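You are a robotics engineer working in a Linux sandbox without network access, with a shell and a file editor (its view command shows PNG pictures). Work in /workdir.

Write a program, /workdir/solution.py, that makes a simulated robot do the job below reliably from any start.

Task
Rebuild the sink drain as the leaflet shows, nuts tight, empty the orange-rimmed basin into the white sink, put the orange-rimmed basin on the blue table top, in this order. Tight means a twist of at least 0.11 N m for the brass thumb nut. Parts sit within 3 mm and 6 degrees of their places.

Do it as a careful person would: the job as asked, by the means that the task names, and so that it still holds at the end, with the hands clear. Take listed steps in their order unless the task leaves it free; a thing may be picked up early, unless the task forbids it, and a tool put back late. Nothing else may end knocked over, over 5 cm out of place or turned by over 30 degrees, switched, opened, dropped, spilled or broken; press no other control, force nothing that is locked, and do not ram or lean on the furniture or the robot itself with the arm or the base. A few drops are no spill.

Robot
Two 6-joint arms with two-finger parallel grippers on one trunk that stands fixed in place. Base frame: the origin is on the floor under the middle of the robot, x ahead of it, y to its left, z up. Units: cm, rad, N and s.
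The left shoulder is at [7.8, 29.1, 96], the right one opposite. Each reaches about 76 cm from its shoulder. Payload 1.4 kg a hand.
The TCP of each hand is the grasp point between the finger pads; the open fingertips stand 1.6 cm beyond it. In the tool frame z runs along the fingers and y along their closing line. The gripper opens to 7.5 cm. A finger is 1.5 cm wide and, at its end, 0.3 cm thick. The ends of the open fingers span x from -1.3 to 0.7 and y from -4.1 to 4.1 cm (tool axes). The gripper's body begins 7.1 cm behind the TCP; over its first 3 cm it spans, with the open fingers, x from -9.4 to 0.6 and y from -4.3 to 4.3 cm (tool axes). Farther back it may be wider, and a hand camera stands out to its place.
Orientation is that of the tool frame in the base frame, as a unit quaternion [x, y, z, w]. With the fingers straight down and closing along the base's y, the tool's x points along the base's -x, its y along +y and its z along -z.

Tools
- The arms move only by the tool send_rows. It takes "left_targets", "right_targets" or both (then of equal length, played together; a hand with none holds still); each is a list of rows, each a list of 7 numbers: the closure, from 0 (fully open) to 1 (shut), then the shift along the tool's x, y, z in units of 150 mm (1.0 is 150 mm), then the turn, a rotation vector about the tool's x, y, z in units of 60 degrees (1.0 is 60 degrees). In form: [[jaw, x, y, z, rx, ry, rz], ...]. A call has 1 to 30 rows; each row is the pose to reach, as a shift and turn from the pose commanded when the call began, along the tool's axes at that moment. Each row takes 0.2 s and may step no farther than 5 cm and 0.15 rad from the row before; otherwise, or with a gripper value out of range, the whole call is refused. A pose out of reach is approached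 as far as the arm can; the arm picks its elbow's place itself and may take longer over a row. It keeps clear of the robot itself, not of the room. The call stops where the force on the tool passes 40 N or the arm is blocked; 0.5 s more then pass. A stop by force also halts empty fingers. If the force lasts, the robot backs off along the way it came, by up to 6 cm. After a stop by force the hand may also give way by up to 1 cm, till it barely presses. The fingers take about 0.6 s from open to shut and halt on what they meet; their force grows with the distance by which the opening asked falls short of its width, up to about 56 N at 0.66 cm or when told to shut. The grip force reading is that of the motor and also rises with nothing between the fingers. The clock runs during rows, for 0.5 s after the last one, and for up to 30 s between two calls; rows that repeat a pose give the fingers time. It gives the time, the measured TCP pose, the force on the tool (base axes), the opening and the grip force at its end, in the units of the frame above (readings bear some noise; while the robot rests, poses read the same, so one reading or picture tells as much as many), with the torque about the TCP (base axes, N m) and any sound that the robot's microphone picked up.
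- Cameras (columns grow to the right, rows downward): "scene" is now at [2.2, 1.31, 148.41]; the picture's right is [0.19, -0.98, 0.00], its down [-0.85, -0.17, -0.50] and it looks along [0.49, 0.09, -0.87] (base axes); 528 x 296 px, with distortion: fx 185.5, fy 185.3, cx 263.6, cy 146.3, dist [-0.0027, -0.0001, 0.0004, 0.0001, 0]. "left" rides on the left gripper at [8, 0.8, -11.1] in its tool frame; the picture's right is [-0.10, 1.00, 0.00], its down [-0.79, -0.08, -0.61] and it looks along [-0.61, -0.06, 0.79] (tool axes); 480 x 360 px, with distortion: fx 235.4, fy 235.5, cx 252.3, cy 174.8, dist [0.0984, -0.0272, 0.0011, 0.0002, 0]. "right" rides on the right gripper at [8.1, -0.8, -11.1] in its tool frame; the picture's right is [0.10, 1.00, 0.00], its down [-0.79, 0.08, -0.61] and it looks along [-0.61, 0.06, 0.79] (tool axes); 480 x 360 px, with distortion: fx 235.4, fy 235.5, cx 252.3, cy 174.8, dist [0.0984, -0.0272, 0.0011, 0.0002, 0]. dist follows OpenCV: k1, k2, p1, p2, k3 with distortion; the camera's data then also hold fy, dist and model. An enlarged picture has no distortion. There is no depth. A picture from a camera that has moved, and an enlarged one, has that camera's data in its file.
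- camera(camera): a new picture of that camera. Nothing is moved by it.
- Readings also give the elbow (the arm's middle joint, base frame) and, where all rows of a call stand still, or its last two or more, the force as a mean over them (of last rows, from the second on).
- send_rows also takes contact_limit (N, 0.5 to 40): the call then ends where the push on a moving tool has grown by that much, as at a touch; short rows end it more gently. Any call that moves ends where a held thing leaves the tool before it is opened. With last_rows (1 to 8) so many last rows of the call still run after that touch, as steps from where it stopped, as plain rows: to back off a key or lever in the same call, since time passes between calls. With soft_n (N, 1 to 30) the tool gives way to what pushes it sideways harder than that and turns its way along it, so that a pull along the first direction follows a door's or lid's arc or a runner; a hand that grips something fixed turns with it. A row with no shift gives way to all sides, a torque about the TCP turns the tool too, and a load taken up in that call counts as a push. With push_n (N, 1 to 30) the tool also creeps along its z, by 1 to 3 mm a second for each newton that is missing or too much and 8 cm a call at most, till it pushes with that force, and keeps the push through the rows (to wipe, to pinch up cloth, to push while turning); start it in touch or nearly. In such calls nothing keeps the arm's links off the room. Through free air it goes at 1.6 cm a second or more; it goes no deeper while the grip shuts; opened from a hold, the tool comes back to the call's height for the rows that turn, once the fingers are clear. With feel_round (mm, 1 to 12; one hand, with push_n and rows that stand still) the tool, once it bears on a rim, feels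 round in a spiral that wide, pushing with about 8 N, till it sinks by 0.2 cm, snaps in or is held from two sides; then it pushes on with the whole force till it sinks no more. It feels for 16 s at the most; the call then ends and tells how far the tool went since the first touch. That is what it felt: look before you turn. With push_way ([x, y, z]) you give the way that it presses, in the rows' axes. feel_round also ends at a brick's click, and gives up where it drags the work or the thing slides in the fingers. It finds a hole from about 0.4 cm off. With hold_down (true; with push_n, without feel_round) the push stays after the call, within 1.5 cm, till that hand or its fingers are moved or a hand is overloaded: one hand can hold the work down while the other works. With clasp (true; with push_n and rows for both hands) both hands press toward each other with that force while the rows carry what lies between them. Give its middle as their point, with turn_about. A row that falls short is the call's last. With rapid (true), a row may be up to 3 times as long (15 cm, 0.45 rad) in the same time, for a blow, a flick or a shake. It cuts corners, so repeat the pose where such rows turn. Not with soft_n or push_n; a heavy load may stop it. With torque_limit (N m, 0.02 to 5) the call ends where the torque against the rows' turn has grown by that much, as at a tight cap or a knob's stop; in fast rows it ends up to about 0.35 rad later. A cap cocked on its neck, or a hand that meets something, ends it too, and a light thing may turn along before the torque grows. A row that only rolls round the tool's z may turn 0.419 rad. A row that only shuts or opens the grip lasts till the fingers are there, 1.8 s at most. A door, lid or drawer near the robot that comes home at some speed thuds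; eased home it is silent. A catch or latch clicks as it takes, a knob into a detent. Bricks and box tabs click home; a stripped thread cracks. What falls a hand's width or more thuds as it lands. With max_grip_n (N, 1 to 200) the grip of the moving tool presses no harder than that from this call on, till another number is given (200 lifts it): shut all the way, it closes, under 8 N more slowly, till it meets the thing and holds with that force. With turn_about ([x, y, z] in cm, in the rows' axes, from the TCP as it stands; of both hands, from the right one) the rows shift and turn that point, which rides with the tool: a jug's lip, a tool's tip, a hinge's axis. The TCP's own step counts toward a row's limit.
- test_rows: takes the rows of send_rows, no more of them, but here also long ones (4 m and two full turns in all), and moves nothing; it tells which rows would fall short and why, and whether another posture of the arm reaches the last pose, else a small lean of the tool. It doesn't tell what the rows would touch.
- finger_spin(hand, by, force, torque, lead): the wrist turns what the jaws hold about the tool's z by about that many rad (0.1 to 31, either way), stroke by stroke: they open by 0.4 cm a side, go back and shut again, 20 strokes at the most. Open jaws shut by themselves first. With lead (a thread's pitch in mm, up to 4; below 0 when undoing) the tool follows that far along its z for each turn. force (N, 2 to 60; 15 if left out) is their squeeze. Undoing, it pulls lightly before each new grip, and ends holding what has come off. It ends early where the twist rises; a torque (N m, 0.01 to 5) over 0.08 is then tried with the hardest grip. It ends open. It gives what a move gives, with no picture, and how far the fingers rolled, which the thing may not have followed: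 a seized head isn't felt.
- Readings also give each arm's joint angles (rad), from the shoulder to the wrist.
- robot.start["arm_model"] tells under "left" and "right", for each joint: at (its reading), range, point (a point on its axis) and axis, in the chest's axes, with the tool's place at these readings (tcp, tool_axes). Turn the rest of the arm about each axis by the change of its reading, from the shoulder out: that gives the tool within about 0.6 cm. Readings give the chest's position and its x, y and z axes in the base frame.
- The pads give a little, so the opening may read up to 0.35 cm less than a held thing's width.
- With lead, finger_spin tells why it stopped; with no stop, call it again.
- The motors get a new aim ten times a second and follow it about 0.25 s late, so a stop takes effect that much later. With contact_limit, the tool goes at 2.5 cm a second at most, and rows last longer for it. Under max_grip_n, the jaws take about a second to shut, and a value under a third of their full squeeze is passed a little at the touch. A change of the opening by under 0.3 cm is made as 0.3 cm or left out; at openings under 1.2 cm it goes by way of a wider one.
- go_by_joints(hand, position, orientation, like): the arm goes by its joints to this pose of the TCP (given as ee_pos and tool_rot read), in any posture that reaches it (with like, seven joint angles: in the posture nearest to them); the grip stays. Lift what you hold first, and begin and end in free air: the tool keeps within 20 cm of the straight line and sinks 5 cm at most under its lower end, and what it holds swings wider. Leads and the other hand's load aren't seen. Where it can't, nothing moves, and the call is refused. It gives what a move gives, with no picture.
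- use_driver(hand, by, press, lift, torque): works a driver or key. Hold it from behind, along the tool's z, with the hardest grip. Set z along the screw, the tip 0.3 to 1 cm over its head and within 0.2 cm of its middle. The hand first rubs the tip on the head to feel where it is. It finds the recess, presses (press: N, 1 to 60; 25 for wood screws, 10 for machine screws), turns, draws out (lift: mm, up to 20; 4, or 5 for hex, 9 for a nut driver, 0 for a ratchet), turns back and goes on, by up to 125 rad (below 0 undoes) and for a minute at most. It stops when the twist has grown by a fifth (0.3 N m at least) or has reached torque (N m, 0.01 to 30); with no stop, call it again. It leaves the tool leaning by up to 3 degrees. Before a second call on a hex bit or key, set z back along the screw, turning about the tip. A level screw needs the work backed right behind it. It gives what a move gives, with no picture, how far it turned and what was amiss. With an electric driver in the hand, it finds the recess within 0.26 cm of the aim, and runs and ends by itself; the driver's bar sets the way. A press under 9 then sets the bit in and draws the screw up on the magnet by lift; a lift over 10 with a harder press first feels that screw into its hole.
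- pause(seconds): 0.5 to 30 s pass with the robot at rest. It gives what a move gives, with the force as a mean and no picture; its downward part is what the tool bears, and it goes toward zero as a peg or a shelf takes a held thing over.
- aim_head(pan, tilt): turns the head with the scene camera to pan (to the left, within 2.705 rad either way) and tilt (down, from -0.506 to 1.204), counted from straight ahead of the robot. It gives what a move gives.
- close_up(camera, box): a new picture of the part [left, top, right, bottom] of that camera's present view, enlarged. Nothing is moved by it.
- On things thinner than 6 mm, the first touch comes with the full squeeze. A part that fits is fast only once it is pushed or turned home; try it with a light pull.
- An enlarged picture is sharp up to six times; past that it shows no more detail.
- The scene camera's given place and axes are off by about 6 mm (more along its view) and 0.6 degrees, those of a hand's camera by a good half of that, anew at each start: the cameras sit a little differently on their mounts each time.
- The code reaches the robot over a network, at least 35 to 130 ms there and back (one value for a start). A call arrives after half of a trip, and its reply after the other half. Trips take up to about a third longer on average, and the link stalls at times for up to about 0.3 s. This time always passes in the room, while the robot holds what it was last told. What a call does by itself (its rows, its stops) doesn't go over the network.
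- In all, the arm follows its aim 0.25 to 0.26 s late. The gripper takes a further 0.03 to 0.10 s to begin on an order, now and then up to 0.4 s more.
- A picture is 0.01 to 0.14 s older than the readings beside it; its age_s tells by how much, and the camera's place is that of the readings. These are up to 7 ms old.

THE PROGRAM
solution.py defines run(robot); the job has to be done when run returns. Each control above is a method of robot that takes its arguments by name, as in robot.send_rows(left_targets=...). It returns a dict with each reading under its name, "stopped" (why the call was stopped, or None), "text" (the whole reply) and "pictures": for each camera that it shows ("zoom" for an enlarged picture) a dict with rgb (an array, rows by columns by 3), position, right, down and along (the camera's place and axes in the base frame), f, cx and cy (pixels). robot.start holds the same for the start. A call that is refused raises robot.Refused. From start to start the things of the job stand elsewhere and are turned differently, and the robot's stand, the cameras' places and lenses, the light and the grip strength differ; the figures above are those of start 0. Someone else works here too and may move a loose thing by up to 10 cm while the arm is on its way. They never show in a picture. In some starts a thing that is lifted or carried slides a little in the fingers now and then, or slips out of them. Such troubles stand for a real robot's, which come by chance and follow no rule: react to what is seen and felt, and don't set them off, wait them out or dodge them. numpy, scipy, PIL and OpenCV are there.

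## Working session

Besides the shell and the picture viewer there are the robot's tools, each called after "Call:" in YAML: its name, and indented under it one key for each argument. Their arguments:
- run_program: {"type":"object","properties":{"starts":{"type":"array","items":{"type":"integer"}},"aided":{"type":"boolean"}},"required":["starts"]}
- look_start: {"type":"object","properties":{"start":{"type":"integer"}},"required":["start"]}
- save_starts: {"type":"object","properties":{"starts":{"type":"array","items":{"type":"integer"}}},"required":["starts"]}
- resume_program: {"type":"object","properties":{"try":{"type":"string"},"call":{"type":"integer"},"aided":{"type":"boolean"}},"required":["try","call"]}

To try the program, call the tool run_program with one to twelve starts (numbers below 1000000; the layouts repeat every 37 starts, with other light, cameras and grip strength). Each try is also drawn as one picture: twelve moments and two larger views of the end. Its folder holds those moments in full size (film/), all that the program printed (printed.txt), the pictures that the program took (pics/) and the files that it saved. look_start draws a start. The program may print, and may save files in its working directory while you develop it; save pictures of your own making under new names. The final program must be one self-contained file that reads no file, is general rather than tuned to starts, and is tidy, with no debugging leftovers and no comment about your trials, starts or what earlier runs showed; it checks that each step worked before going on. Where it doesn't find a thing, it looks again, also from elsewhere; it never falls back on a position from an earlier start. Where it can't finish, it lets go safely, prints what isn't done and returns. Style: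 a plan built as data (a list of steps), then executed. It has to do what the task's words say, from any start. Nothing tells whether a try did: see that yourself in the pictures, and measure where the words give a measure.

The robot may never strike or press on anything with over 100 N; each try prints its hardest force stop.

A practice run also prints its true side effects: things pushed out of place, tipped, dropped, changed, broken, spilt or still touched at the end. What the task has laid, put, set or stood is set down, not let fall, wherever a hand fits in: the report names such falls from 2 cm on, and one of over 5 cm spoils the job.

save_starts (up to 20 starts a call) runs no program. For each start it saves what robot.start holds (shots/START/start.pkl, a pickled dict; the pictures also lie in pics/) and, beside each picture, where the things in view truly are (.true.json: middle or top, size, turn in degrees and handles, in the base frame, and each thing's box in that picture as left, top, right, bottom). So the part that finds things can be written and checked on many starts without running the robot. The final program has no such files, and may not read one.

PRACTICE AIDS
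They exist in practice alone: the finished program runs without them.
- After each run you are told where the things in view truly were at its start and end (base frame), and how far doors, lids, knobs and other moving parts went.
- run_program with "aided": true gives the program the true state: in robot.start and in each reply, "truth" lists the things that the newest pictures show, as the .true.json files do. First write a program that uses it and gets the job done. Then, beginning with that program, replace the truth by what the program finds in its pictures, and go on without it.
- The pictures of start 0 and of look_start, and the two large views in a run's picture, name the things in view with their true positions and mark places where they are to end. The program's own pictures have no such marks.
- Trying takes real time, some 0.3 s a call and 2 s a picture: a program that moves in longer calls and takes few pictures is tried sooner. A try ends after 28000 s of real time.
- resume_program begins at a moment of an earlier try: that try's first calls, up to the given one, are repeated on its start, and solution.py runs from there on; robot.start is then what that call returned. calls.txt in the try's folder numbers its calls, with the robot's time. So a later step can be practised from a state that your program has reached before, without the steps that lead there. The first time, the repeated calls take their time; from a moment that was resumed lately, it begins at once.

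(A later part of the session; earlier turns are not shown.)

Call:
run_program:
  starts: [74,75,76,77,78,79,80,81]
  aided: true

```text
start 74: the program ran to its end; ended at 1070 s after 494 calls; force stops 0; side effects: none; picture: runs/052_start74/film.png
truly, at the start (base frame, cm): teal trap cup middle [64.1, 19.7, 76.0], turned 89.0 degrees; orange float ball middle [30.9, 36.5, 75.1], turned -76.0 degrees; black seal ring middle [29.9, 20.8, 74.4], turned -46.0 degrees; blue dip funnel middle [47.2, 20.6, 75.7], turned -98.0 degrees; yellow hair sieve middle [38.4, 21.4, 74.7], turned 179.0 degrees; cream drain grate middle [49.3, 35.0, 75.1], turned -45.0 degrees; brass thumb nut middle [24.2, 40.1, 74.7], turned -81.0 degrees; brass thumb nut middle [38.5, 33.7, 74.7], turned 108.0 degrees; orange-rimmed basin middle [51.2, -41.6, 79.8], turned -43.0 degrees; blue table top top [57.9, -5.0, 74.0], turned -90.0 degrees; grey ball rest middle [30.9, 28.0, 74.2], turned -90.0 degrees
truly, at the end (base frame, cm): orange float ball middle [46.9, -5.1, 60.8], turned -102.0 degrees; black seal ring middle [47.0, -5.1, 64.5], turned -69.0 degrees; blue dip funnel middle [46.9, -5.0, 64.0], turned -77.0 degrees; yellow hair sieve middle [47.0, -5.2, 65.5], turned 152.0 degrees; cream drain grate middle [46.9, -4.9, 67.5], turned -91.0 degrees; brass thumb nut middle [46.9, -8.9, 67.5], turned 132.0 degrees; brass thumb nut middle [46.9, -1.1, 67.5], turned 27.0 degrees; orange-rimmed basin middle [50.7, -41.9, 79.8], turned -45.0 degrees; blue table top top [57.9, -5.0, 74.0], turned -90.0 degrees; grey ball rest middle [30.9, 28.0, 74.2], turned -90.0 degrees
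truly, parts that move: long wall tap lever turns from 0 (shut) to 80 (open) degrees: 0 at the start, 0 to 0 on the way, 0 at the end
[494 1070s p95] DONE

start 75: the program ran to its end; ended at 1030 s after 523 calls; force stops 0; side effects: none; picture: runs/052_start75/film.png
truly, at the start (base frame, cm): teal trap cup middle [49.7, 16.8, 76.0], turned -38.0 degrees; orange float ball middle [44.6, 33.5, 75.1], turned -16.0 degrees; black seal ring middle [40.5, 25.5, 74.4], turned 169.0 degrees; blue dip funnel middle [58.5, 22.3, 75.7], turned -53.0 degrees; yellow hair sieve middle [39.6, 48.7, 74.7], turned 149.0 degrees; cream drain grate middle [55.4, 37.0, 75.1], turned -18.0 degrees; brass thumb nut middle [36.7, 35.4, 74.7], turned -50.0 degrees; brass thumb nut middle [31.3, 20.9, 74.7], turned -17.0 degrees; orange-rimmed basin middle [52.6, -47.6, 79.8], turned -40.0 degrees; blue table top top [57.9, -5.0, 74.0], turned -90.0 degrees; grey ball rest middle [30.9, 28.0, 74.2], turned -90.0 degrees
truly, at the end (base frame, cm): teal trap cup middle [46.9, -4.9, 61.3], turned -23.0 degrees; black seal ring middle [46.7, -5.0, 64.5], turned 122.0 degrees; yellow hair sieve middle [46.9, -5.1, 65.5], turned 82.0 degrees; cream drain grate middle [46.8, -4.9, 67.5], turned -91.0 degrees; brass thumb nut middle [46.9, -8.9, 67.5], turned -123.0 degrees; brass thumb nut middle [46.9, -1.1, 67.5], turned -43.0 degrees; orange-rimmed basin middle [52.0, -47.8, 79.8], turned -43.0 degrees; blue table top top [57.9, -5.0, 74.0], turned -90.0 degrees; grey ball rest middle [30.9, 28.0, 74.2], turned -90.0 degrees
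truly, parts that move: long wall tap lever turns from 0 (shut) to 80 (open) degrees: 0 at the start, 0 to 0 on the way, 0 at the end
[523 1030s p95] DONE

start 76: the program ran to its end; ended at 1145 s after 553 calls; force stops 0; side effects: none; picture: runs/052_start76/film.png
truly, at the start (base frame, cm): teal trap cup middle [28.4, 18.5, 76.0], turned 51.0 degrees; orange float ball middle [53.4, 11.5, 75.5], turned -47.0 degrees; black seal ring middle [36.3, 16.5, 74.4], turned 88.0 degrees; blue dip funnel middle [62.3, 20.3, 75.7], turned 109.0 degrees; yellow hair sieve middle [44.2, 22.7, 74.7], turned -106.0 degrees; cream drain grate middle [55.5, 43.1, 75.1], turned 123.0 degrees; brass thumb nut middle [33.5, 41.5, 74.7], turned 119.0 degrees; brass thumb nut middle [42.6, 39.2, 74.7], turned 68.0 degrees; orange-rimmed basin middle [50.1, -48.1, 79.8], turned -15.0 degrees; blue table top top [62.9, -5.0, 74.0], turned -90.0 degrees; grey ball rest middle [35.9, 28.0, 74.2], turned -90.0 degrees
truly, at the end (base frame, cm): teal trap cup middle [51.8, -5.0, 61.3], turned 5.0 degrees; black seal ring middle [51.8, -5.1, 64.5], turned 93.0 degrees; yellow hair sieve middle [52.0, -5.0, 65.5], turned -135.0 degrees; cream drain grate middle [51.8, -4.9, 67.5], turned 89.0 degrees; brass thumb nut middle [51.9, -8.9, 67.5], turned 29.0 degrees; brass thumb nut middle [51.9, -1.1, 67.5], turned -11.0 degrees; orange-rimmed basin middle [50.2, -48.4, 79.8], turned -16.0 degrees; blue table top top [62.9, -5.0, 74.0], turned -90.0 degrees; grey ball rest middle [35.9, 28.0, 74.2], turned -90.0 degrees
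[553 1144s p97] DONE

start 77: the program ran to its end; ended at 3069 s after 948 calls; force stops 0; side effects: none; picture: runs/052_start77/film.png
truly, at the start (base frame, cm): teal trap cup middle [61.6, 38.9, 76.0], turned -179.0 degrees; orange float ball middle [43.9, 42.9, 75.1], turned -101.0 degrees; black seal ring middle [54.0, 30.4, 74.4], turned 64.0 degrees; blue dip funnel middle [24.5, 49.0, 75.7], turned 68.0 degrees; yellow hair sieve middle [41.6, 29.7, 74.7], turned -74.0 degrees; cream drain grate middle [59.8, 49.7, 75.1], turned -81.0 degrees; brass thumb nut middle [32.6, 47.4, 74.7], turned -66.0 degrees; brass thumb nut middle [49.5, 44.8, 74.7], turned 102.0 degrees; orange-rimmed basin middle [44.4, -35.7, 79.8], turned 111.0 degrees; blue table top top [57.9, 5.0, 74.0], turned -90.0 degrees; grey ball rest middle [30.9, 38.0, 74.2], turned -90.0 degrees
truly, at the end (base frame, cm): teal trap cup middle [46.9, 5.0, 61.3], turned 161.0 degrees; orange float ball middle [46.7, 5.1, 60.8], turned -165.0 degrees; blue dip funnel middle [46.9, 5.0, 64.0], turned -58.0 degrees; yellow hair sieve middle [46.9, 4.8, 65.5], turned -105.0 degrees; cream drain grate middle [46.9, 5.1, 67.5], turned -89.0 degrees; brass thumb nut middle [32.6, 47.4, 74.7], turned -66.0 degrees; brass thumb nut middle [46.9, 8.9, 67.5], turned -99.0 degrees; orange-rimmed basin middle [44.4, -35.7, 79.8], turned 111.0 degrees; blue table top top [57.9, 5.0, 74.0], turned -90.0 degrees; grey ball rest middle [30.9, 38.0, 74.2], turned -90.0 degrees
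[946 3058s p93] FAILED put on the first nut and tighten it the nut does not get tight

start 78: the program ran to its end; ended at 1100 s after 522 calls; force stops 0; side effects: spilled 4 ml or g; picture: runs/052_start78/film.png
truly, at the start (base frame, cm): teal trap cup middle [56.4, 34.2, 76.0], turned 26.0 degrees; orange float ball middle [45.9, 13.2, 75.1], turned -75.0 degrees; black seal ring middle [46.3, 44.1, 74.4], turned -17.0 degrees; blue dip funnel middle [44.8, 26.6, 75.7], turned -74.0 degrees; yellow hair sieve middle [32.5, 15.2, 74.7], turned 176.0 degrees; cream drain grate middle [60.1, 22.5, 75.1], turned -142.0 degrees; brass thumb nut middle [47.2, 35.8, 74.7], turned -164.0 degrees; brass thumb nut middle [39.4, 17.9, 74.7], turned -144.0 degrees; orange-rimmed basin middle [55.3, -51.2, 79.8], turned 28.0 degrees; blue table top top [62.9, -10.0, 74.0], turned -90.0 degrees; grey ball rest middle [35.9, 23.0, 74.2], turned -90.0 degrees
truly, at the end (base frame, cm): teal trap cup middle [51.8, -10.1, 61.3], turned 0.0 degrees; orange float ball middle [51.8, -10.1, 60.8], turned -71.0 degrees; black seal ring middle [51.9, -10.1, 64.5], turned -31.0 degrees; blue dip funnel middle [52.0, -10.1, 64.0], turned -111.0 degrees; yellow hair sieve middle [52.1, -10.0, 65.5], turned 150.0 degrees; cream drain grate middle [51.8, -10.0, 67.5], turned -91.0 degrees; brass thumb nut middle [51.9, -13.9, 67.5], turned 123.0 degrees; brass thumb nut middle [51.9, -6.1, 67.5], turned 146.0 degrees; orange-rimmed basin middle [55.6, -51.6, 79.8], turned 27.0 degrees; blue table top top [62.9, -10.0, 74.0], turned -90.0 degrees; grey ball rest middle [35.9, 23.0, 74.2], turned -90.0 degrees
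[522 1100s p94] DONE

start 79: the program ran to its end; ended at 1087 s after 519 calls; force stops 0; side effects: none; picture: runs/052_start79/film.png
truly, at the start (base frame, cm): teal trap cup middle [34.7, 16.7, 76.0], turned -156.0 degrees; orange float ball middle [27.0, 5.7, 75.5], turned 153.0 degrees; black seal ring middle [31.8, 34.3, 74.4], turned -16.0 degrees; blue dip funnel middle [60.0, 8.3, 75.7], turned 28.0 degrees; yellow hair sieve middle [43.3, 15.4, 74.7], turned 40.0 degrees; cream drain grate middle [53.9, 32.7, 75.1], turned 134.0 degrees; brass thumb nut middle [62.5, 19.3, 74.7], turned 69.0 degrees; brass thumb nut middle [44.9, 44.2, 74.7], turned -47.0 degrees; orange-rimmed basin middle [45.0, -53.5, 79.8], turned -60.0 degrees; blue table top top [57.9, -10.0, 74.0], turned -90.0 degrees; grey ball rest middle [30.9, 23.0, 74.2], turned -90.0 degrees
truly, at the end (base frame, cm): teal trap cup middle [46.8, -10.1, 61.3], turned 147.0 degrees; black seal ring middle [46.9, -10.1, 64.5], turned -120.0 degrees; blue dip funnel middle [46.9, -10.1, 64.0], turned 6.0 degrees; yellow hair sieve middle [47.0, -10.0, 65.5], turned -81.0 degrees; cream drain grate middle [46.8, -9.9, 67.5], turned 89.0 degrees; brass thumb nut middle [46.9, -6.1, 67.5], turned 24.0 degrees; brass thumb nut middle [46.9, -13.9, 67.5], turned -133.0 degrees; orange-rimmed basin middle [45.0, -54.0, 79.8], turned -60.0 degrees; blue table top top [57.9, -10.0, 74.0], turned -90.0 degrees; grey ball rest middle [30.9, 23.0, 74.2], turned -90.0 degrees
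truly, parts that move: long wall tap lever turns from 0 (shut) to 80 (open) degrees: 0 at the start, 0 to 0 on the way, 0 at the end
[519 1087s p97] DONE

start 80: the program ran to its end; ended at 633 s after 369 calls; force stops 0; side effects: none; picture: runs/052_start80/film.png
truly, at the start (base frame, cm): teal trap cup middle [31.9, 49.8, 76.0], turned -86.0 degrees; orange float ball middle [23.9, 38.1, 75.1], turned -13.0 degrees; black seal ring middle [48.7, 24.8, 74.4], turned -86.0 degrees; blue dip funnel middle [40.1, 26.7, 75.7], turned -85.0 degrees; yellow hair sieve middle [35.2, 36.7, 74.7], turned 63.0 degrees; cream drain grate middle [48.1, 38.2, 75.1], turned -27.0 degrees; brass thumb nut middle [25.5, 25.2, 74.7], turned 169.0 degrees; brass thumb nut middle [28.4, 42.3, 74.7], turned 1.0 degrees; orange-rimmed basin middle [46.9, -40.9, 79.8], turned 22.0 degrees; blue table top top [52.9, 0.0, 74.0], turned -90.0 degrees; grey ball rest middle [25.9, 33.0, 74.2], turned -90.0 degrees
truly, at the end (base frame, cm): blue dip funnel middle [41.9, -0.1, 64.0], turned -132.0 degrees; yellow hair sieve middle [21.3, 30.9, 74.7], turned 104.0 degrees; cream drain grate middle [48.1, 38.2, 75.1], turned -27.0 degrees; brass thumb nut middle [25.5, 25.2, 74.7], turned 169.0 degrees; brass thumb nut middle [28.4, 42.3, 74.7], turned 1.0 degrees; orange-rimmed basin middle [46.9, -40.9, 79.8], turned 22.0 degrees; blue table top top [52.9, 0.0, 74.0], turned -90.0 degrees; grey ball rest middle [25.9, 33.0, 74.2], turned -90.0 degrees
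[368 628s p93] FAILED put in the hair sieve no grip on the sieve was found

start 81: the program ran to its end; ended at 1135 s after 527 calls; force stops 0; side effects: none; picture: runs/052_start81/film.png
truly, at the start (base frame, cm): teal trap cup middle [32.1, 36.2, 76.0], turned 59.0 degrees; orange float ball middle [26.1, 39.7, 75.1], turned -110.0 degrees; black seal ring middle [36.5, 44.6, 74.4], turned -80.0 degrees; blue dip funnel middle [48.6, 17.5, 75.7], turned 158.0 degrees; yellow hair sieve middle [40.2, 27.4, 74.7], turned 62.0 degrees; cream drain grate middle [56.2, 32.9, 75.1], turned 176.0 degrees; brass thumb nut middle [26.4, 27.8, 74.7], turned 163.0 degrees; brass thumb nut middle [34.4, 20.4, 74.7], turned -154.0 degrees; orange-rimmed basin middle [47.0, -46.1, 79.8], turned -157.0 degrees; blue table top top [57.9, -5.0, 74.0], turned -90.0 degrees; grey ball rest middle [30.9, 28.0, 74.2], turned -90.0 degrees
truly, at the end (base frame, cm): teal trap cup middle [46.9, -5.0, 61.3], turned 31.0 degrees; orange float ball middle [46.8, -5.2, 60.8], turned 171.0 degrees; black seal ring middle [46.9, -5.2, 64.5], turned -169.0 degrees; blue dip funnel middle [46.9, -5.1, 64.0], turned 133.0 degrees; yellow hair sieve middle [46.9, -5.2, 65.5], turned 23.0 degrees; cream drain grate middle [46.8, -4.9, 67.5], turned 90.0 degrees; brass thumb nut middle [46.9, -8.9, 67.5], turned 170.0 degrees; brass thumb nut middle [46.9, -1.1, 67.5], turned 157.0 degrees; orange-rimmed basin middle [47.8, -47.3, 79.8], turned -162.0 degrees; blue table top top [57.9, -5.0, 74.0], turned -90.0 degrees; grey ball rest middle [30.9, 28.0, 74.2], turned -90.0 degrees
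truly, parts that move: long wall tap lever turns from 0 (shut) to 80 (open) degrees: 0 at the start, 0 to 0 on the way, 0 at the end
[527 1135s p93] DONE
```

```bash
cd /workdir/dev; grep -v "fit#" ../runs/052_start77/lines.txt | sed -n '/first nut/,$p' | grep -v creep | cut -c1-200 | head -90
```

```text
[323 458s p66] ===== put on the first nut and tighten it
[325 464s p67] survey nut[31.8 47.7] nut[48.7 44.9] nut[32.6 47.4 74.7] y-66.0 t0 nut2[49.5 44.8 74.7] y102.0 t0
[325 464s p67] > take  nut 1 [45.96  8.76 67.  ]
[325 464s p67] < best_hand  nut P[48.7  44.93 74.  ] t0.00 [45.96  8.76 67.  ] = (L (0.03 0.34 0.35))  nut[32.6 47.4 74.7] y-66.0 t0 nut2[49.5 44.8 74.7] y102.0 t0
[327 470s p68] < sight_part  L nut P[48.7  44.93 74.  ] t0.00 1.00 = P[47.97 44.89 74.11] t0.01  nut[32.6 47.4 74.7] y-66.0 t0 nut2[49.5 44.8 74.7] y102.0 t0
[331 473s p69] < sight_part  L nut P[47.97 44.89 74.11] t0.01 0.30 = P[47.93 44.79 74.15] t0.02  nut[32.6 47.4 74.7] y-66.0 t0 nut2[49.5 44.8 74.7] y102.0 t0
[334 477s p69] set_gap l 1.15 -> 1.62 35N nut[32.6 47.4 74.7] y-66.0 t0 nut2[49.5 44.8 74.7] y107.0 t1
[336 478s p70] sight_held True p70 moved [-0.11  0.02 -0.07] held [47.65 44.67 75.64] ax[ 0.5 -0.8] yaw 0.1 nut[32.6 47.4 74.7] y-66.0 t0 nut2[49.1 44.6 76.1] y107.0 t1
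[336 478s p70] < take = L  nut[32.6 47.4 74.7] y-66.0 t0 nut2[49.1 44.6 76.1] y107.0 t1
[336 478s p70] > lower_in  L [0.  3.9 0. ] -0.49 0.40
[337 481s p70]   >> send_rows stopped in row 11 (left hand): the held thing left the tool; the commanded pose is now the measured one
[337 481s p70] TROUBLE the nut slipped out of the fingers nut[32.6 47.4 74.7] y-66.0 t0 nut2[50.4 27.9 74.7] y86.0 t180
[337 481s p70] > let_go  L 79.72
[338 482s p70] set_gap l 3.20 -> 3.23 0N nut[32.6 47.4 74.7] y-66.0 t0 nut2[50.4 27.9 74.7] y86.0 t180
[339 483s p70] < let_go = None  nut[32.6 47.4 74.7] y-66.0 t0 nut2[50.4 27.9 74.7] y86.0 t180
[339 483s p70] > let_go  R 96.40
[339 483s p70] < let_go = None  nut[32.6 47.4 74.7] y-66.0 t0 nut2[50.4 27.9 74.7] y86.0 t180
[341 488s p71] survey nut[31.8 47.7] nut[49.6 27.9] nut[32.6 47.4 74.7] y-66.0 t0 nut2[50.4 27.9 74.7] y86.0 t180
[341 488s p71] > take  nut 1 [45.96  8.76 67.  ]
[341 488s p71] < best_hand  nut P[49.6  27.92 74.  ] t0.00 [45.96  8.76 67.  ] = (L (0.13 0.75 0.35))  nut[32.6 47.4 74.7] y-66.0 t0 nut2[50.4 27.9 74.7] y86.0 t180
[343 495s p72] < sight_part  L nut P[49.6  27.92 74.  ] t0.00 1.00 = P[49.17 28.   74.01] t0.02  nut[32.6 47.4 74.7] y-66.0 t0 nut2[50.4 27.9 74.7] y86.0 t180
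[347 499s p73] < sight_part  L nut P[49.17 28.   74.01] t0.02 0.30 = P[49.14 27.8  74.06] t0.00  nut[32.6 47.4 74.7] y-66.0 t0 nut2[50.4 27.9 74.7] y86.0 t180
[350 502s p73] set_gap l 1.15 -> 1.60 35N nut[32.6 47.4 74.7] y-66.0 t0 nut2[50.3 27.9 74.7] y86.0 t180
[352 504s p74] sight_held True p74 moved [-0.02  0.01 -0.  ] held [48.9  27.94 75.41] ax[ 0.7 -0.5] yaw 0.2 nut[32.6 47.4 74.7] y-66.0 t0 nut2[50.1 27.9 76. ] y86.0 t179
[352 504s p74] < take = L  nut[32.6 47.4 74.7] y-66.0 t0 nut2[50.1 27.9 76. ] y86.0 t179
[352 504s p74] > lower_in  L [0.  3.9 0. ] -0.49 0.40
[356 509s p75] sight_held True p75 moved [ 0.01 -0.01 -0.  ] held [46.12  9.39 69.65] ax[-0.1 -0.4] yaw -70.9 nut[32.6 47.4 74.7] y-66.0 t0 nut2[47.1  9.7 70.2] y15.0 t180
[356 509s p75] < sight_drain  L p75 [45.96  4.86 67.  ] = [45.85  4.85 66.96]  nut[32.6 47.4 74.7] y-66.0 t0 nut2[47.1  9.7 70.2] y15.0 t180
[359 512s p76] sight_held True p76 moved [ 0.02  0.02 -0.03] held [45.96  8.95 68.81] ax[-0.1 -0.1] yaw -70.9 nut[32.6 47.4 74.7] y-66.0 t0 nut2[47.   9.2 69.4] y15.0 t180
[359 512s p76] < sight_drain  L p76 [45.85  4.85 66.96] = [45.85  4.85 66.96]  nut[32.6 47.4 74.7] y-66.0 t0 nut2[47.   9.2 69.4] y15.0 t180
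[360 513s p76] > lower_to L f 1.50 0.40
[363 515s p76] < lower_to = None  nut[32.6 47.4 74.7] y-66.0 t0 nut2[46.9  8.9 67.9] y15.0 t180
[363 515s p76] < lower_in = None  nut[32.6 47.4 74.7] y-66.0 t0 nut2[46.9  8.9 67.9] y15.0 t180
[363 515s p76] > let_go  L 73.00
[364 517s p76] set_gap l 3.20 -> 3.20 0N nut[32.6 47.4 74.7] y-66.0 t0 nut2[46.9  8.9 67.5] y15.0 t180
[365 518s p76] < let_go = None  nut[32.6 47.4 74.7] y-66.0 t0 nut2[46.9  8.9 67.5] y15.0 t180
[366 518s p77] < sight_drain  L p77 [45.96  4.86 67.  ] = [45.92  4.9  66.97]  nut[32.6 47.4 74.7] y-66.0 t0 nut2[46.9  8.9 67.5] y15.0 t180
[366 518s p77] < sight_in_drain  L nut [0.  3.9 0. ] = P[-0.06  0.11 -0.16] t0.08  nut[32.6 47.4 74.7] y-66.0 t0 nut2[46.9  8.9 67.5] y15.0 t180
[366 518s p77] < best_stroke  [45.96  8.76 66.7 ] = (L 0.30 (0.91 0.81 0.71 0.61 0.51 0.41))  nut[32.6 47.4 74.7] y-66.0 t0 nut2[46.9  8.9 67.5] y15.0 t180
[370 522s p78] < sight_drain  L p78 [45.96  4.86 67.  ] = [45.87  4.84 66.96]  nut[32.6 47.4 74.7] y-66.0 t0 nut2[46.9  8.9 67.5] y15.0 t180
[376 536s p78] stroke True heading -1.89 gap 1.60 grip 23 T [0.01, 0.0, 0.03] F [ 4. -2. -0.] z 67.82 nut[32.6 47.4 74.7] y-66.0 t0 nut2[46.9  8.9 67.6] y-151.0 t179
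[379 551s p78] stroke True heading -1.89 gap 1.70 grip 23 T [-0.01, -0.03, 0.05] F [-3.  1.  1.] z 67.73 nut[32.6 47.4 74.7] y-66.0 t0 nut2[46.9  8.9 67.6] y48.0 t179
[382 566s p78] stroke True heading -1.89 gap 1.58 grip 22 T [-0.03, 0.01, -0.02] F [-1.  0.  2.] z 67.79 nut[32.6 47.4 74.7] y-66.0 t0 nut2[46.9  8.9 67.5] y-107.0 t179
[385 580s p78] stroke True heading -1.88 gap 1.70 grip 23 T [0.0, -0.03, 0.03] F [-1.  1.  1.] z 67.75 nut[32.6 47.4 74.7] y-66.0 t0 nut2[46.8  8.9 67.6] y92.0 t179
[388 595s p78] stroke True heading -1.89 gap 1.60 grip 22 T [-0.02, 0.02, 0.02] F [-2.  1.  1.] z 67.70 nut[32.6 47.4 74.7] y-66.0 t0 nut2[46.9  8.9 67.6] y-61.0 t178
[391 610s p78] stroke True heading -1.89 gap 1.70 grip 22 T [0.03, -0.03, 0.05] F [-2.  2.  0.] z 67.70 nut[32.6 47.4 74.7] y-66.0 t0 nut2[46.9  8.9 67.5] y138.0 t179
[394 624s p78] stroke True heading -1.89 gap 1.62 grip 22 T [-0.04, -0.03, 0.0] F [-2. -0.  0.] z 67.63 nut[32.6 47.4 74.7] y-66.0 t0 nut2[46.8  8.9 67.7] y-19.0 t180
[397 639s p78] stroke True heading -1.89 gap 1.70 grip 23 T [0.01, -0.01, 0.05] F [ 0. -1. -0.] z 67.70 nut[32.6 47.4 74.7] y-66.0 t0 nut2[46.9  8.9 67.5] y-179.0 t179
[400 654s p78] stroke True heading -1.89 gap 1.62 grip 21 T [0.03, -0.02, 0.06] F [-4.  1.  2.] z 67.60 nut[32.6 47.4 74.7] y-66.0 t0 nut2[46.9  8.9 67.8] y26.0 t179
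[403 668s p78] stroke True heading -1.89 gap 1.70 grip 23 T [0.01, 0.0, -0.02] F [ 2. -0. -0.] z 67.45 nut[32.6 47.4 74.7] y-66.0 t0 nut2[46.9  8.9 67.6] y-135.0 t179
[406 684s p78] stroke True heading -1.89 gap 1.62 grip 21 T [0.03, -0.03, -0.02] F [-3.  2.  1.] z 67.49 nut[32.6 47.4 74.7] y-66.0 t0 nut2[46.9  8.9 67.7] y73.0 t179
[409 698s p78] stroke True heading -1.89 gap 1.70 grip 23 T [-0.01, -0.01, 0.0] F [ 0.  0. -1.] z 67.48 nut[32.6 47.4 74.7] y-66.0 t0 nut2[46.9  8.9 67.6] y-88.0 t180
[412 713s p78] stroke True heading -1.89 gap 1.62 grip 23 T [0.01, -0.03, 0.04] F [-2.  1.  1.] z 67.39 nut[32.6 47.4 74.7] y-66.0 t0 nut2[46.8  8.9 67.6] y117.0 t179
[415 728s p78] stroke True heading -1.89 gap 1.70 grip 22 T [0.01, 0.04, 0.01] F [ 3. -2.  1.] z 67.40 nut[32.6 47.4 74.7] y-66.0 t0 nut2[46.9  8.9 67.5] y-44.0 t179
[418 742s p78] stroke True heading -1.89 gap 1.62 grip 22 T [0.04, 0.01, 0.04] F [-2.  1. -0.] z 67.28 nut[32.6 47.4 74.7] y-66.0 t0 nut2[46.9  8.9 67.5] y158.0 t179
[421 757s p78] stroke True heading -1.89 gap 1.66 grip 22 T [0.04, -0.02, 0.02] F [-4.  1.  1.] z 67.41 nut[32.6 47.4 74.7] y-66.0 t0 nut2[46.9  8.9 67.6] y-7.0 t179
[424 772s p78] stroke True heading -1.89 gap 1.68 grip 23 T [-0.02, -0.06, -0.04] F [-3.  1.  0.] z 67.34 nut[32.6 47.4 74.7] y-66.0 t0 nut2[46.9  8.9 67.5] y-165.0 t179
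[427 786s p78] stroke True heading -1.89 gap 1.63 grip 22 T [0.06, 0.02, 0.0] F [ 2. -1. -1.] z 67.35 nut[32.6 47.4 74.7] y-66.0 t0 nut2[46.9  8.9 67.5] y33.0 t179
[430 801s p78] stroke True heading -1.88 gap 1.70 grip 23 T [0.04, -0.02, 0.03] F [ 0.  0. -0.] z 67.42 nut[32.6 47.4 74.7] y-66.0 t0 nut2[46.9  8.9 67.6] y-126.0 t179
[433 816s p78] stroke True heading -1.89 gap 1.62 grip 22 T [0.01, 0.0, 0.01] F [-4.  2.  1.] z 67.28 nut[32.6 47.4 74.7] y-66.0 t0 nut2[46.9  8.9 67.5] y73.0 t179
[436 831s p78] stroke True heading -1.89 gap 1.70 grip 22 T [0.0, -0.01, 0.03] F [-2.  1.  1.] z 67.33 nut[32.6 47.4 74.7] y-66.0 t0 nut2[46.8  8.9 67.6] y-88.0 t179
[439 845s p78] stroke True heading -1.89 gap 1.62 grip 23 T [0.06, -0.02, 0.06] F [-1.  0. -0.] z 67.32 nut[32.6 47.4 74.7] y-66.0 t0 nut2[46.9  8.9 67.5] y117.0 t178
[442 860s p78] stroke True heading -1.89 gap 1.70 grip 23 T [0.04, -0.02, 0.03] F [0. 0. 0.] z 67.34 nut[32.6 47.4 74.7] y-66.0 t0 nut2[46.8  8.9 67.5] y-35.0 t179
[445 875s p78] stroke True heading -1.88 gap 1.62 grip 22 T [0.03, -0.01, 0.02] F [ 2. -1.  0.] z 67.38 nut[32.6 47.4 74.7] y-66.0 t0 nut2[46.9  8.9 67.6] y164.0 t179
[448 890s p78] stroke True heading -1.89 gap 1.70 grip 23 T [0.04, -0.04, -0.01] F [-3.  1.  1.] z 67.34 nut[32.6 47.4 74.7] y-66.0 t0 nut2[46.9  8.9 67.5] y4.0 t179
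[451 904s p78] stroke True heading -1.89 gap 1.62 grip 23 T [0.0, -0.08, 0.02] F [-3.  1.  0.] z 67.30 nut[32.6 47.4 74.7] y-66.0 t0 nut2[46.8  8.9 67.5] y-151.0 t179
[454 919s p78] stroke True heading -1.89 gap 1.70 grip 23 T [-0.02, -0.04, 0.02] F [-2. -0.  0.] z 67.37 nut[32.6 47.4 74.7] y-66.0 t0 nut2[46.9  8.9 67.6] y49.0 t179
[454 919s p78] TROUBLE the nut does not get tight nut[32.6 47.4 74.7] y-66.0 t0 nut2[46.9  8.9 67.6] y49.0 t179
[455 920s p78] set_gap l 3.20 -> 3.20 0N nut[32.6 47.4 74.7] y-66.0 t0 nut2[46.9  8.9 67.5] y49.0 t180
[456 922s p78] > let_go  L 75.00
[457 923s p78] < let_go = None  nut[32.6 47.4 74.7] y-66.0 t0 nut2[46.9  8.9 67.5] y49.0 t180
[457 923s p78] > let_go  R 96.40
[457 923s p78] < let_go = None  nut[32.6 47.4 74.7] y-66.0 t0 nut2[46.9  8.9 67.5] y49.0 t180
[460 934s p79] survey nut[31.8 47.7] nut[32.6 47.4 74.7] y-66.0 t0 nut2[46.9  8.9 67.5] y49.0 t180
[464 944s p80] < sight_drain  L p80 [45.96  4.86 67.  ] = [45.86  4.87 66.97]  nut[32.6 47.4 74.7] y-66.0 t0 nut2[46.9  8.9 67.5] y49.0 t180
[464 944s p80] < sight_in_drain  L nut [0.  3.9 0. ] = P[-0.11  0.14 -0.1 ] t0.03  nut[32.6 47.4 74.7] y-66.0 t0 nut2[46.9  8.9 67.5] y49.0 t180
[464 944s p80] < best_stroke  [45.96  8.76 66.7 ] = (L 0.30 (0.91 0.81 0.71 0.61 0.51 0.41))  nut[32.6 47.4 74.7] y-66.0 t0 nut2[46.9  8.9 67.5] y49.0 t180
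[468 948s p81] < sight_drain  L p81 [45.96  4.86 67.  ] = [45.84  4.86 66.95]  nut[32.6 47.4 74.7] y-66.0 t0 nut2[46.9  8.9 67.5] y49.0 t180
[474 963s p81] stroke True heading -1.89 gap 1.62 grip 23 T [0.03, -0.03, 0.03] F [-1.  0.  1.] z 67.73 nut[32.6 47.4 74.7] y-66.0 t0 nut2[46.9  8.9 67.7] y-109.0 t179
[477 978s p81] stroke True heading -1.89 gap 1.70 grip 23 T [0.01, -0.03, 0.02] F [-0. -0. -0.] z 67.74 nut[32.6 47.4 74.7] y-66.0 t0 nut2[46.8  8.9 67.5] y91.0 t179
[480 992s p81] stroke True heading -1.89 gap 1.60 grip 23 T [-0.01, -0.04, 0.02] F [-1.  0.  1.] z 67.70 nut[32.6 47.4 74.7] y-66.0 t0 nut2[46.9  8.9 67.6] y-65.0 t179
[483 1007s p81] stroke True heading -1.89 gap 1.70 grip 23 T [-0.01, 0.04, 0.02] F [ 2. -0. -0.] z 67.71 nut[32.6 47.4 74.7] y-66.0 t0 nut2[46.9  8.9 67.6] y134.0 t179
[486 1022s p81] stroke True heading -1.89 gap 1.60 grip 22 T [-0.01, -0.04, 0.05] F [-4.  1.  2.] z 67.60 nut[32.6 47.4 74.7] y-66.0 t0 nut2[46.9  8.9 67.7] y-21.0 t179
[489 1037s p81] stroke True heading -1.89 gap 1.70 grip 22 T [0.02, -0.01, 0.03] F [-3.  2.  1.] z 67.61 nut[32.6 47.4 74.7] y-66.0 t0 nut2[46.9  8.9 67.6] y179.0 t179
[492 1052s p81] stroke True heading -1.89 gap 1.62 grip 24 T [-0.04, 0.01, 0.01] F [-3.  0.  1.] z 67.53 nut[32.6 47.4 74.7] y-66.0 t0 nut2[46.9  8.9 67.6] y28.0 t180
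[495 1066s p81] stroke True heading -1.89 gap 1.70 grip 23 T [-0.02, -0.06, 0.0] F [-1.  1.  1.] z 67.53 nut[32.6 47.4 74.7] y-66.0 t0 nut2[46.8  8.9 67.6] y-134.0 t179
[498 1081s p81] stroke True heading -1.89 gap 1.62 grip 22 T [0.01, -0.04, 0.04] F [ 1. -0. -0.] z 67.58 nut[32.6 47.4 74.7] y-66.0 t0 nut2[46.9  8.9 67.5] y71.0 t179
[501 1095s p81] stroke True heading -1.89 gap 1.70 grip 22 T [0.0, -0.04, 0.0] F [-1.  2.  1.] z 67.46 nut[32.6 47.4 74.7] y-66.0 t0 nut2[46.9  8.9 67.6] y-90.0 t179
[504 1110s p81] stroke True heading -1.89 gap 1.60 grip 23 T [0.0, -0.04, 0.03] F [-2.  0.  0.] z 67.50 nut[32.6 47.4 74.7] y-66.0 t0 nut2[46.9  8.9 67.7] y115.0 t179
[507 1125s p81] stroke True heading -1.89 gap 1.68 grip 23 T [0.05, -0.02, 0.01] F [0. 0. 0.] z 67.45 nut[32.6 47.4 74.7] y-66.0 t0 nut2[46.9  8.9 67.7] y-49.0 t179
```

```bash
cd /workdir/dev && grep -v "fit#" ../runs/052_start80/lines.txt | sed -n '/hair sieve/,$p' | cut -c1-230 | head -90
```

```text
[215 318s p51] ===== put in the hair sieve
[217 325s p52] survey grate[47.9 38.3] sieve[35.  36.7] nut[25.4 25.4] nut[28.3 42.4] sieve[35.2 36.7 74.7] y63.0 t0
[217 325s p52] > take  sieve 1 [41.58  0.11 67.  ]
[217 325s p52] < best_hand  sieve P[35.04 36.71 74.  ] t0.00 [41.58  0.11 67.  ] = (L (0.04 0.23 0.35))  sieve[35.2 36.7 74.7] y63.0 t0
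[219 330s p53] < sight_part  L sieve P[35.04 36.71 74.  ] t0.00 1.00 = P[34.34 36.99 74.16] t0.02  sieve[35.2 36.7 74.7] y63.0 t0
[220 331s p53] creep l tip [34.27 37.61 77.96] miss [ 0.02 -0.02 -0.1 ] F [ 1. -0.  0.] gap 0.66  sieve[35.2 36.7 74.7] y63.0 t0
[221 332s p53] creep l tip [34.37 37.46 77.17] miss [-0.02 -0.11 -0.11] F [ 1. -0.  2.] gap 0.66  sieve[35.2 36.7 74.7] y63.0 t0
[222 333s p53] creep l tip [34.43 37.17 76.49] miss [-0.03 -0.01 -0.03] F [ 0.  0. -0.] gap 0.66  sieve[35.2 36.7 74.7] y63.0 t0
[223 333s p54] < sight_part  L sieve P[34.34 36.99 74.16] t0.02 0.30 = P[34.36 36.98 74.17] t0.02  sieve[35.2 36.7 74.7] y63.0 t0
[224 334s p54] creep l tip [34.51 37.01 76.05] miss [-0.06 -0.01 -0.07] F [1. 0. 2.] gap 0.66  sieve[35.2 36.7 74.7] y63.0 t0
[225 336s p54] creep l tip [34.46 37.   74.89] miss [-0.02 -0.    0.03] F [-0.  0.  0.] gap 0.66  sieve[35.2 36.7 74.7] y63.0 t0
[226 342s p54] set_gap l 2.80 -> 2.36 0N sieve[35.2 36.7 74.8] y61.0 t1
[228 343s p55] sight_held True p55 moved [ 0.05  0.05 -0.05] held [34.   36.91 75.82] ax[ 0.8 -1.2] yaw -0.1 sieve[34.7 36.5 76.3] y61.0 t0
[228 343s p55] < take = L  sieve[34.7 36.5 76.3] y61.0 t0
[228 343s p55] > lower_in  L [0. 0. 0.] -0.50 -2.25
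[230 349s p55] creep l tip [42.06  0.76 70.47] miss [ 0.13 -0.2  -0.03] F [ 1. -1.  1.] gap 2.36 held [41.93  0.89 69.78] ax[0.1 0.1] sieve[42.3  0.8 70.3] y20.0 t0
[231 350s p55] creep l tip [41.96  0.46 69.99] miss [ 0.1  -0.05 -0.15] F [-1.  1.  2.] gap 2.36 held [41.83  0.58 69.3 ] ax[0.1 0.2] sieve[42.3  0.6 69.8] y20.0 t0
[232 350s p56] sight_held True p56 moved [-0.01 -0.    0.02] held [41.85  0.57 69.28] ax[-0.2  0.4] yaw -41.6 sieve[42.3  0.6 69.8] y20.0 t0
[232 350s p56] < sight_drain  L p56 [41.58  0.11 67.  ] = [41.45  0.02 66.96]  sieve[42.3  0.6 69.8] y20.0 t0
[233 352s p56] creep l tip [41.85  0.2  69.31] miss [-0.06 -0.03  0.01] F [1. 0. 0.] gap 2.36 held [41.74  0.32 68.6 ] ax[ 0.1 -0. ] sieve[42.2  0.3 69.1] y20.0 t0
[234 352s p56] creep l tip [41.7   0.02 68.96] miss [-0.01  0.02 -0.04] F [-2.  2.  1.] gap 2.36 held [41.58  0.14 68.25] ax[ 0.1 -0. ] sieve[42.   0.1 68.7] y20.0 t0
[235 352s p57] sight_held True p57 moved [-0.02  0.    0.02] held [41.6   0.13 68.24] ax[-0.1  0. ] yaw -41.6 sieve[42.   0.1 68.7] y20.0 t0
[235 352s p57] < sight_drain  L p57 [41.45  0.02 66.96] = [41.48  0.04 66.97]  sieve[42.   0.1 68.7] y20.0 t0
[236 353s p57] creep l tip [41.62 -0.09 68.65] miss [-0.05  0.03 -0.05] F [ 0. -0. -0.] gap 2.36 held [41.52  0.02 67.93] ax[-0.2  0.1] sieve[42.   0.  68.4] y20.0 t0
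[236 353s p57] > lower_to L f 0.90 -2.25
[237 354s p57] creep l tip [41.6  -0.14 68.11] miss [-0.03  0.07 -0.02] F [-1.  0.  1.] gap 2.36 held [41.5  -0.03 67.4 ] ax[ 0. -0.] sieve[41.9  0.  67.9] y20.0 t0
[238 355s p57] creep l tip [41.59 -0.15 67.64] miss [-0.02  0.08 -0.04] F [-0.  1.  0.] gap 2.36 held [41.49 -0.04 66.92] ax[-0.  -0.1] sieve[41.9  0.  67.5] y20.0 t0
[239 356s p57] creep l tip [41.6  -0.07 67.1 ] miss [-0.03  0.01 -0.01] F [-0.  0. -0.] gap 2.36 held [41.5   0.04 66.38] ax[-0.1  0. ] sieve[41.9  0.  66.9] y20.0 t0
[240 358s p57] creep l tip [41.48 -0.1  66.55] miss [0.09 0.03 0.04] F [ 0.  0. -1.] gap 2.36 held [41.38  0.01 65.84] ax[ 0.1 -0.2] sieve[41.8  0.  66.3] y20.0 t0
[241 359s p57] creep l tip [41.65 -0.23 65.78] miss [-0.08  0.16 -0.19] F [ 0. -1. -0.] gap 2.36 held [41.55 -0.12 65.06] ax[-0.2  0. ] sieve[42.  -0.1 65.6] y20.0 t0
[242 360s p57] creep l tip [41.74 -0.14 65.75] miss [-0.17  0.07 -0.31] F [-2.  1.  2.] gap 2.36 held [41.64 -0.03 65.03] ax[-0.2  0.1] sieve[42.  -0.1 65.6] y20.0 t0
[242 360s p57] < lower_to = None  sieve[42.  -0.1 65.6] y20.0 t0
[242 360s p57] < lower_in = None  sieve[42.  -0.1 65.6] y20.0 t0
[242 360s p57] > let_go  L 73.00
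[243 361s p57] set_gap l 0.60 -> 0.55 0N sieve[42.1  0.  65.6] y16.0 t1
[245 365s p57] < let_go = None  sieve[42.1  0.6 72.2] y13.0 t5
[246 365s p58] < sight_drain  L p58 [41.58  0.11 67.  ] = [41.65  0.19 66.99]  sieve[42.1  0.6 72.2] y13.0 t5
[246 365s p58] < sight_in_drain  L sieve [0. 0. 0.] = None  sieve[42.1  0.6 72.2] y13.0 t5
[247 371s p58] set_gap l 2.80 -> 2.35 0N sieve[41.5  0.  72. ] y17.0 t1
[247 371s p58] TROUBLE the sieve is not seated sieve[41.5  0.  72. ] y17.0 t1
[247 371s p58] > let_go  R 96.40
[247 371s p58] < let_go = None  sieve[41.5  0.  72. ] y17.0 t1
[247 371s p58] > lower_in  L [0. 0. 0.] -1.30 -2.25
[249 376s p58] creep l tip [42.    0.66 70.71] miss [ 0.05 -0.12 -0.24] F [-1.  0. -0.] gap 2.35 held [42.01  0.81 69.99] ax[ 0.1 -0.1] sieve[42.4  0.6 70.5] y-28.0 t1
[250 377s p58] creep l tip [41.91  0.43 69.89] miss [ 0.01 -0.04 -0.02] F [-0.  1. -0.] gap 2.35 held [41.92  0.57 69.17] ax[0.  0.1] sieve[42.4  0.5 69.7] y-28.0 t1
[251 377s p59] sight_held True p59 moved [-0.02  0.01 -0.01] held [41.94  0.56 69.19] ax[-0.6  0.2] yaw -87.1 sieve[42.4  0.5 69.7] y-28.0 t1
[251 377s p59] < sight_drain  L p59 [41.58  0.11 67.  ] = [41.58 -0.03 66.96]  sieve[42.4  0.5 69.7] y-28.0 t1
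[252 378s p59] creep l tip [41.82  0.15 69.32] miss [-0.04 -0.05 -0.  ] F [-0.  1.  0.] gap 2.36 held [41.84  0.29 68.62] ax[-0.2  0. ] sieve[42.3  0.3 69.1] y-28.0 t0
[253 379s p59] creep l tip [41.7   0.01 68.91] miss [-0.03 -0.03  0.  ] F [-2.  2.  1.] gap 2.36 held [41.72  0.14 68.21] ax[-0.2  0.2] sieve[42.2  0.1 68.8] y-28.0 t0
[254 379s p60] sight_held True p60 moved [-0.01  0.    0.  ] held [41.73  0.13 68.21] ax[-0.3  0.3] yaw -87.1 sieve[42.2  0.1 68.8] y-28.0 t0
[254 379s p60] < sight_drain  L p60 [41.58 -0.03 66.96] = [41.56 -0.01 66.96]  sieve[42.2  0.1 68.8] y-28.0 t0
[255 380s p60] creep l tip [41.56 -0.23 68.62] miss [-0.02  0.08 -0.06] F [ 3. -0. -2.] gap 2.36 held [41.57 -0.1  67.91] ax[0. 0.] sieve[42.  -0.1 68.4] y-28.0 t0
[255 380s p60] > lower_to L f 0.90 -2.25
[256 381s p60] creep l tip [41.56 -0.2  68.09] miss [-0.02  0.06 -0.03] F [-1.  0. -0.] gap 2.36 held [41.58 -0.07 67.39] ax[0. 0.] sieve[42.  -0.1 67.9] y-28.0 t0
[257 382s p60] creep l tip [41.53 -0.07 67.46] miss [ 0.02 -0.08  0.1 ] F [-2.  1.  2.] gap 2.36 held [41.54  0.06 66.76] ax[ 0.2 -0.1] sieve[41.9  0.  67.3] y-28.0 t0
[258 383s p60] creep l tip [41.45 -0.14 67.04] miss [ 0.09 -0.01  0.02] F [-1.  0.  0.] gap 2.36 held [41.47 -0.01 66.34] ax[ 0.2 -0.1] sieve[41.9  0.  66.9] y-28.0 t0
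[259 384s p60] creep l tip [41.45 -0.16 66.46] miss [0.09 0.01 0.1 ] F [-2.  1.  0.] gap 2.36 held [41.46 -0.03 65.75] ax[0.3 0. ] sieve[41.9 -0.1 66.3] y-28.0 t0
[260 385s p60] creep l tip [41.6  -0.25 65.74] miss [-0.06  0.1  -0.18] F [-2.  1.  2.] gap 2.36 held [41.62 -0.12 65.04] ax[0. 0.] sieve[42.1 -0.2 65.6] y-28.0 t0
[261 386s p60] creep l tip [41.71 -0.15 65.77] miss [-0.17  0.   -0.36] F [ 1. -0.  2.] gap 2.36 held [41.73 -0.02 65.07] ax[-0.1  0.1] sieve[42.1 -0.2 65.6] y-28.0 t0
[261 386s p60] < lower_to = None  sieve[42.1 -0.2 65.6] y-28.0 t0
[261 386s p60] < lower_in = None  sieve[42.1 -0.2 65.6] y-28.0 t0
[261 386s p60] > let_go  L 73.00
[262 388s p60] set_gap l 0.60 -> 0.67 1N sieve[42.1 -0.1 65.6] y-30.0 t1
[264 392s p60] < let_go = None  sieve[42.4  0.2 72.1] y-33.0 t4
[265 392s p61] < sight_drain  L p61 [41.58  0.11 67.  ] = [41.67  0.03 67.  ]  sieve[42.4  0.2 72.1] y-33.0 t4
[265 392s p61] < sight_in_drain  L sieve [0. 0. 0.] = None  sieve[42.4  0.2 72.1] y-33.0 t4
[266 398s p61] set_gap l 2.80 -> 2.35 0N sieve[41.8  0.1 72.2] y-29.0 t0
[266 398s p61] TROUBLE the sieve is not seated sieve[41.8  0.1 72.2] y-29.0 t0
[266 398s p61] > let_go  R 96.40
[266 398s p61] < let_go = None  sieve[41.8  0.1 72.2] y-29.0 t0
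[266 398s p61] > set_aside  L [41.58  0.11 67.  ]
[266 398s p61] < best_hand  sieve P[31.48  0.11 67.  ] t0.00 [41.58  0.11 67.  ] = (R (0.05 1.07 0.30)) (1.1s) sieve[41.8  0.1 72.2] y-29.0 t0
[266 398s p61] < best_hand  sieve P[32.83  5.16 67.  ] t0.00 [41.58  0.11 67.  ] = (R (0.04 0.92 0.35)) (1.0s) sieve[41.8  0.1 72.2] y-29.0 t0
[266 398s p61] < best_hand  sieve P[32.83 -4.94 67.  ] t0.00 [41.58  0.11 67.  ] = (R (0.06 0.75 0.30)) (1.1s) sieve[41.8  0.1 72.2] y-29.0 t0
[266 398s p61] < best_hand  sieve P[36.53  8.86 67.  ] t0.00 [41.58  0.11 67.  ] = (R (0.07 1.10 0.40)) (1.1s) sieve[41.8  0.1 72.2] y-29.0 t0
[266 398s p61] < best_hand  sieve P[36.53 -8.64 67.  ] t0.00 [41.58  0.11 67.  ] = (R (0.14 1.41 0.30)) (1.0s) sieve[41.8  0.1 72.2] y-29.0 t0
[266 398s p61] < best_hand  sieve P[41.58 10.21 67.  ] t0.00 [41.58  0.11 67.  ] = (R (0.20 1.45 0.50))  sieve[41.8  0.1 72.2] y-29.0 t0
[266 398s p61] < best_hand  sieve P[41.58 -9.99 67.  ] t0.00 [41.58  0.11 67.  ] = (R (0.24 1.51 0.25))  sieve[41.8  0.1 72.2] y-29.0 t0
[266 398s p61] < best_hand  sieve P[45.85  9.26 67.  ] t0.00 [41.58  0.11 67.  ] = (R (0.11 1.38 0.40))  sieve[41.8  0.1 72.2] y-29.0 t0
[268 408s p62] sight_held True p62 moved [ 0.    0.01 -0.  ] held [31.98  0.64 69.48] ax[-0.2  0.1] yaw -74.2 sieve[32.4  0.7 69.8] y-16.0 t0
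[269 410s p62] creep l tip [31.75  0.29 69.25] miss [-0.04 -0.12 -0.14] F [1. 0. 0.] gap 2.36 held [31.75  0.43 68.54] ax[-0.2 -0. ] sieve[32.2  0.4 68.9] y-16.0 t0
[270 411s p62] creep l tip [31.46  0.05 68.5 ] miss [ 0.1  -0.02 -0.1 ] F [-0.  1.  1.] gap 2.36 held [31.46  0.19 67.8 ] ax[-0.1 -0.2] sieve[32.   0.3 68.2] y-16.0 t0
[271 411s p62] creep l tip [31.48 -0.01 67.98] miss [ 0.   -0.02 -0.02] F [-1.  0.  1.] gap 2.36 held [31.47  0.13 67.27] ax[-0.1 -0.1] sieve[32.   0.2 67.7] y-16.0 t0
[272 412s p62] creep l tip [31.46 -0.05 67.84] miss [ 0.02  0.02 -0.29] F [-2.  2.  4.] gap 2.36 held [31.46  0.09 67.14] ax[-0.2 -0.1] sieve[32.   0.1 67.5] y-16.0 t0
[272 412s p62] > let_go  L 71.50
[273 414s p62] set_gap l 0.60 -> 0.67 0N sieve[32.6  0.1 67.7] y-22.0 t5
[274 415s p62] < let_go = None  sieve[32.6  0.3 70.7] y-22.0 t6
[274 415s p62] < set_aside = None (8.0s) sieve[32.6  0.3 70.7] y-22.0 t6
[274 415s p62] TROUBLE the sieve needs another grip sieve[32.6  0.3 70.7] y-22.0 t6
[274 415s p62] > let_go  L 73.50
```

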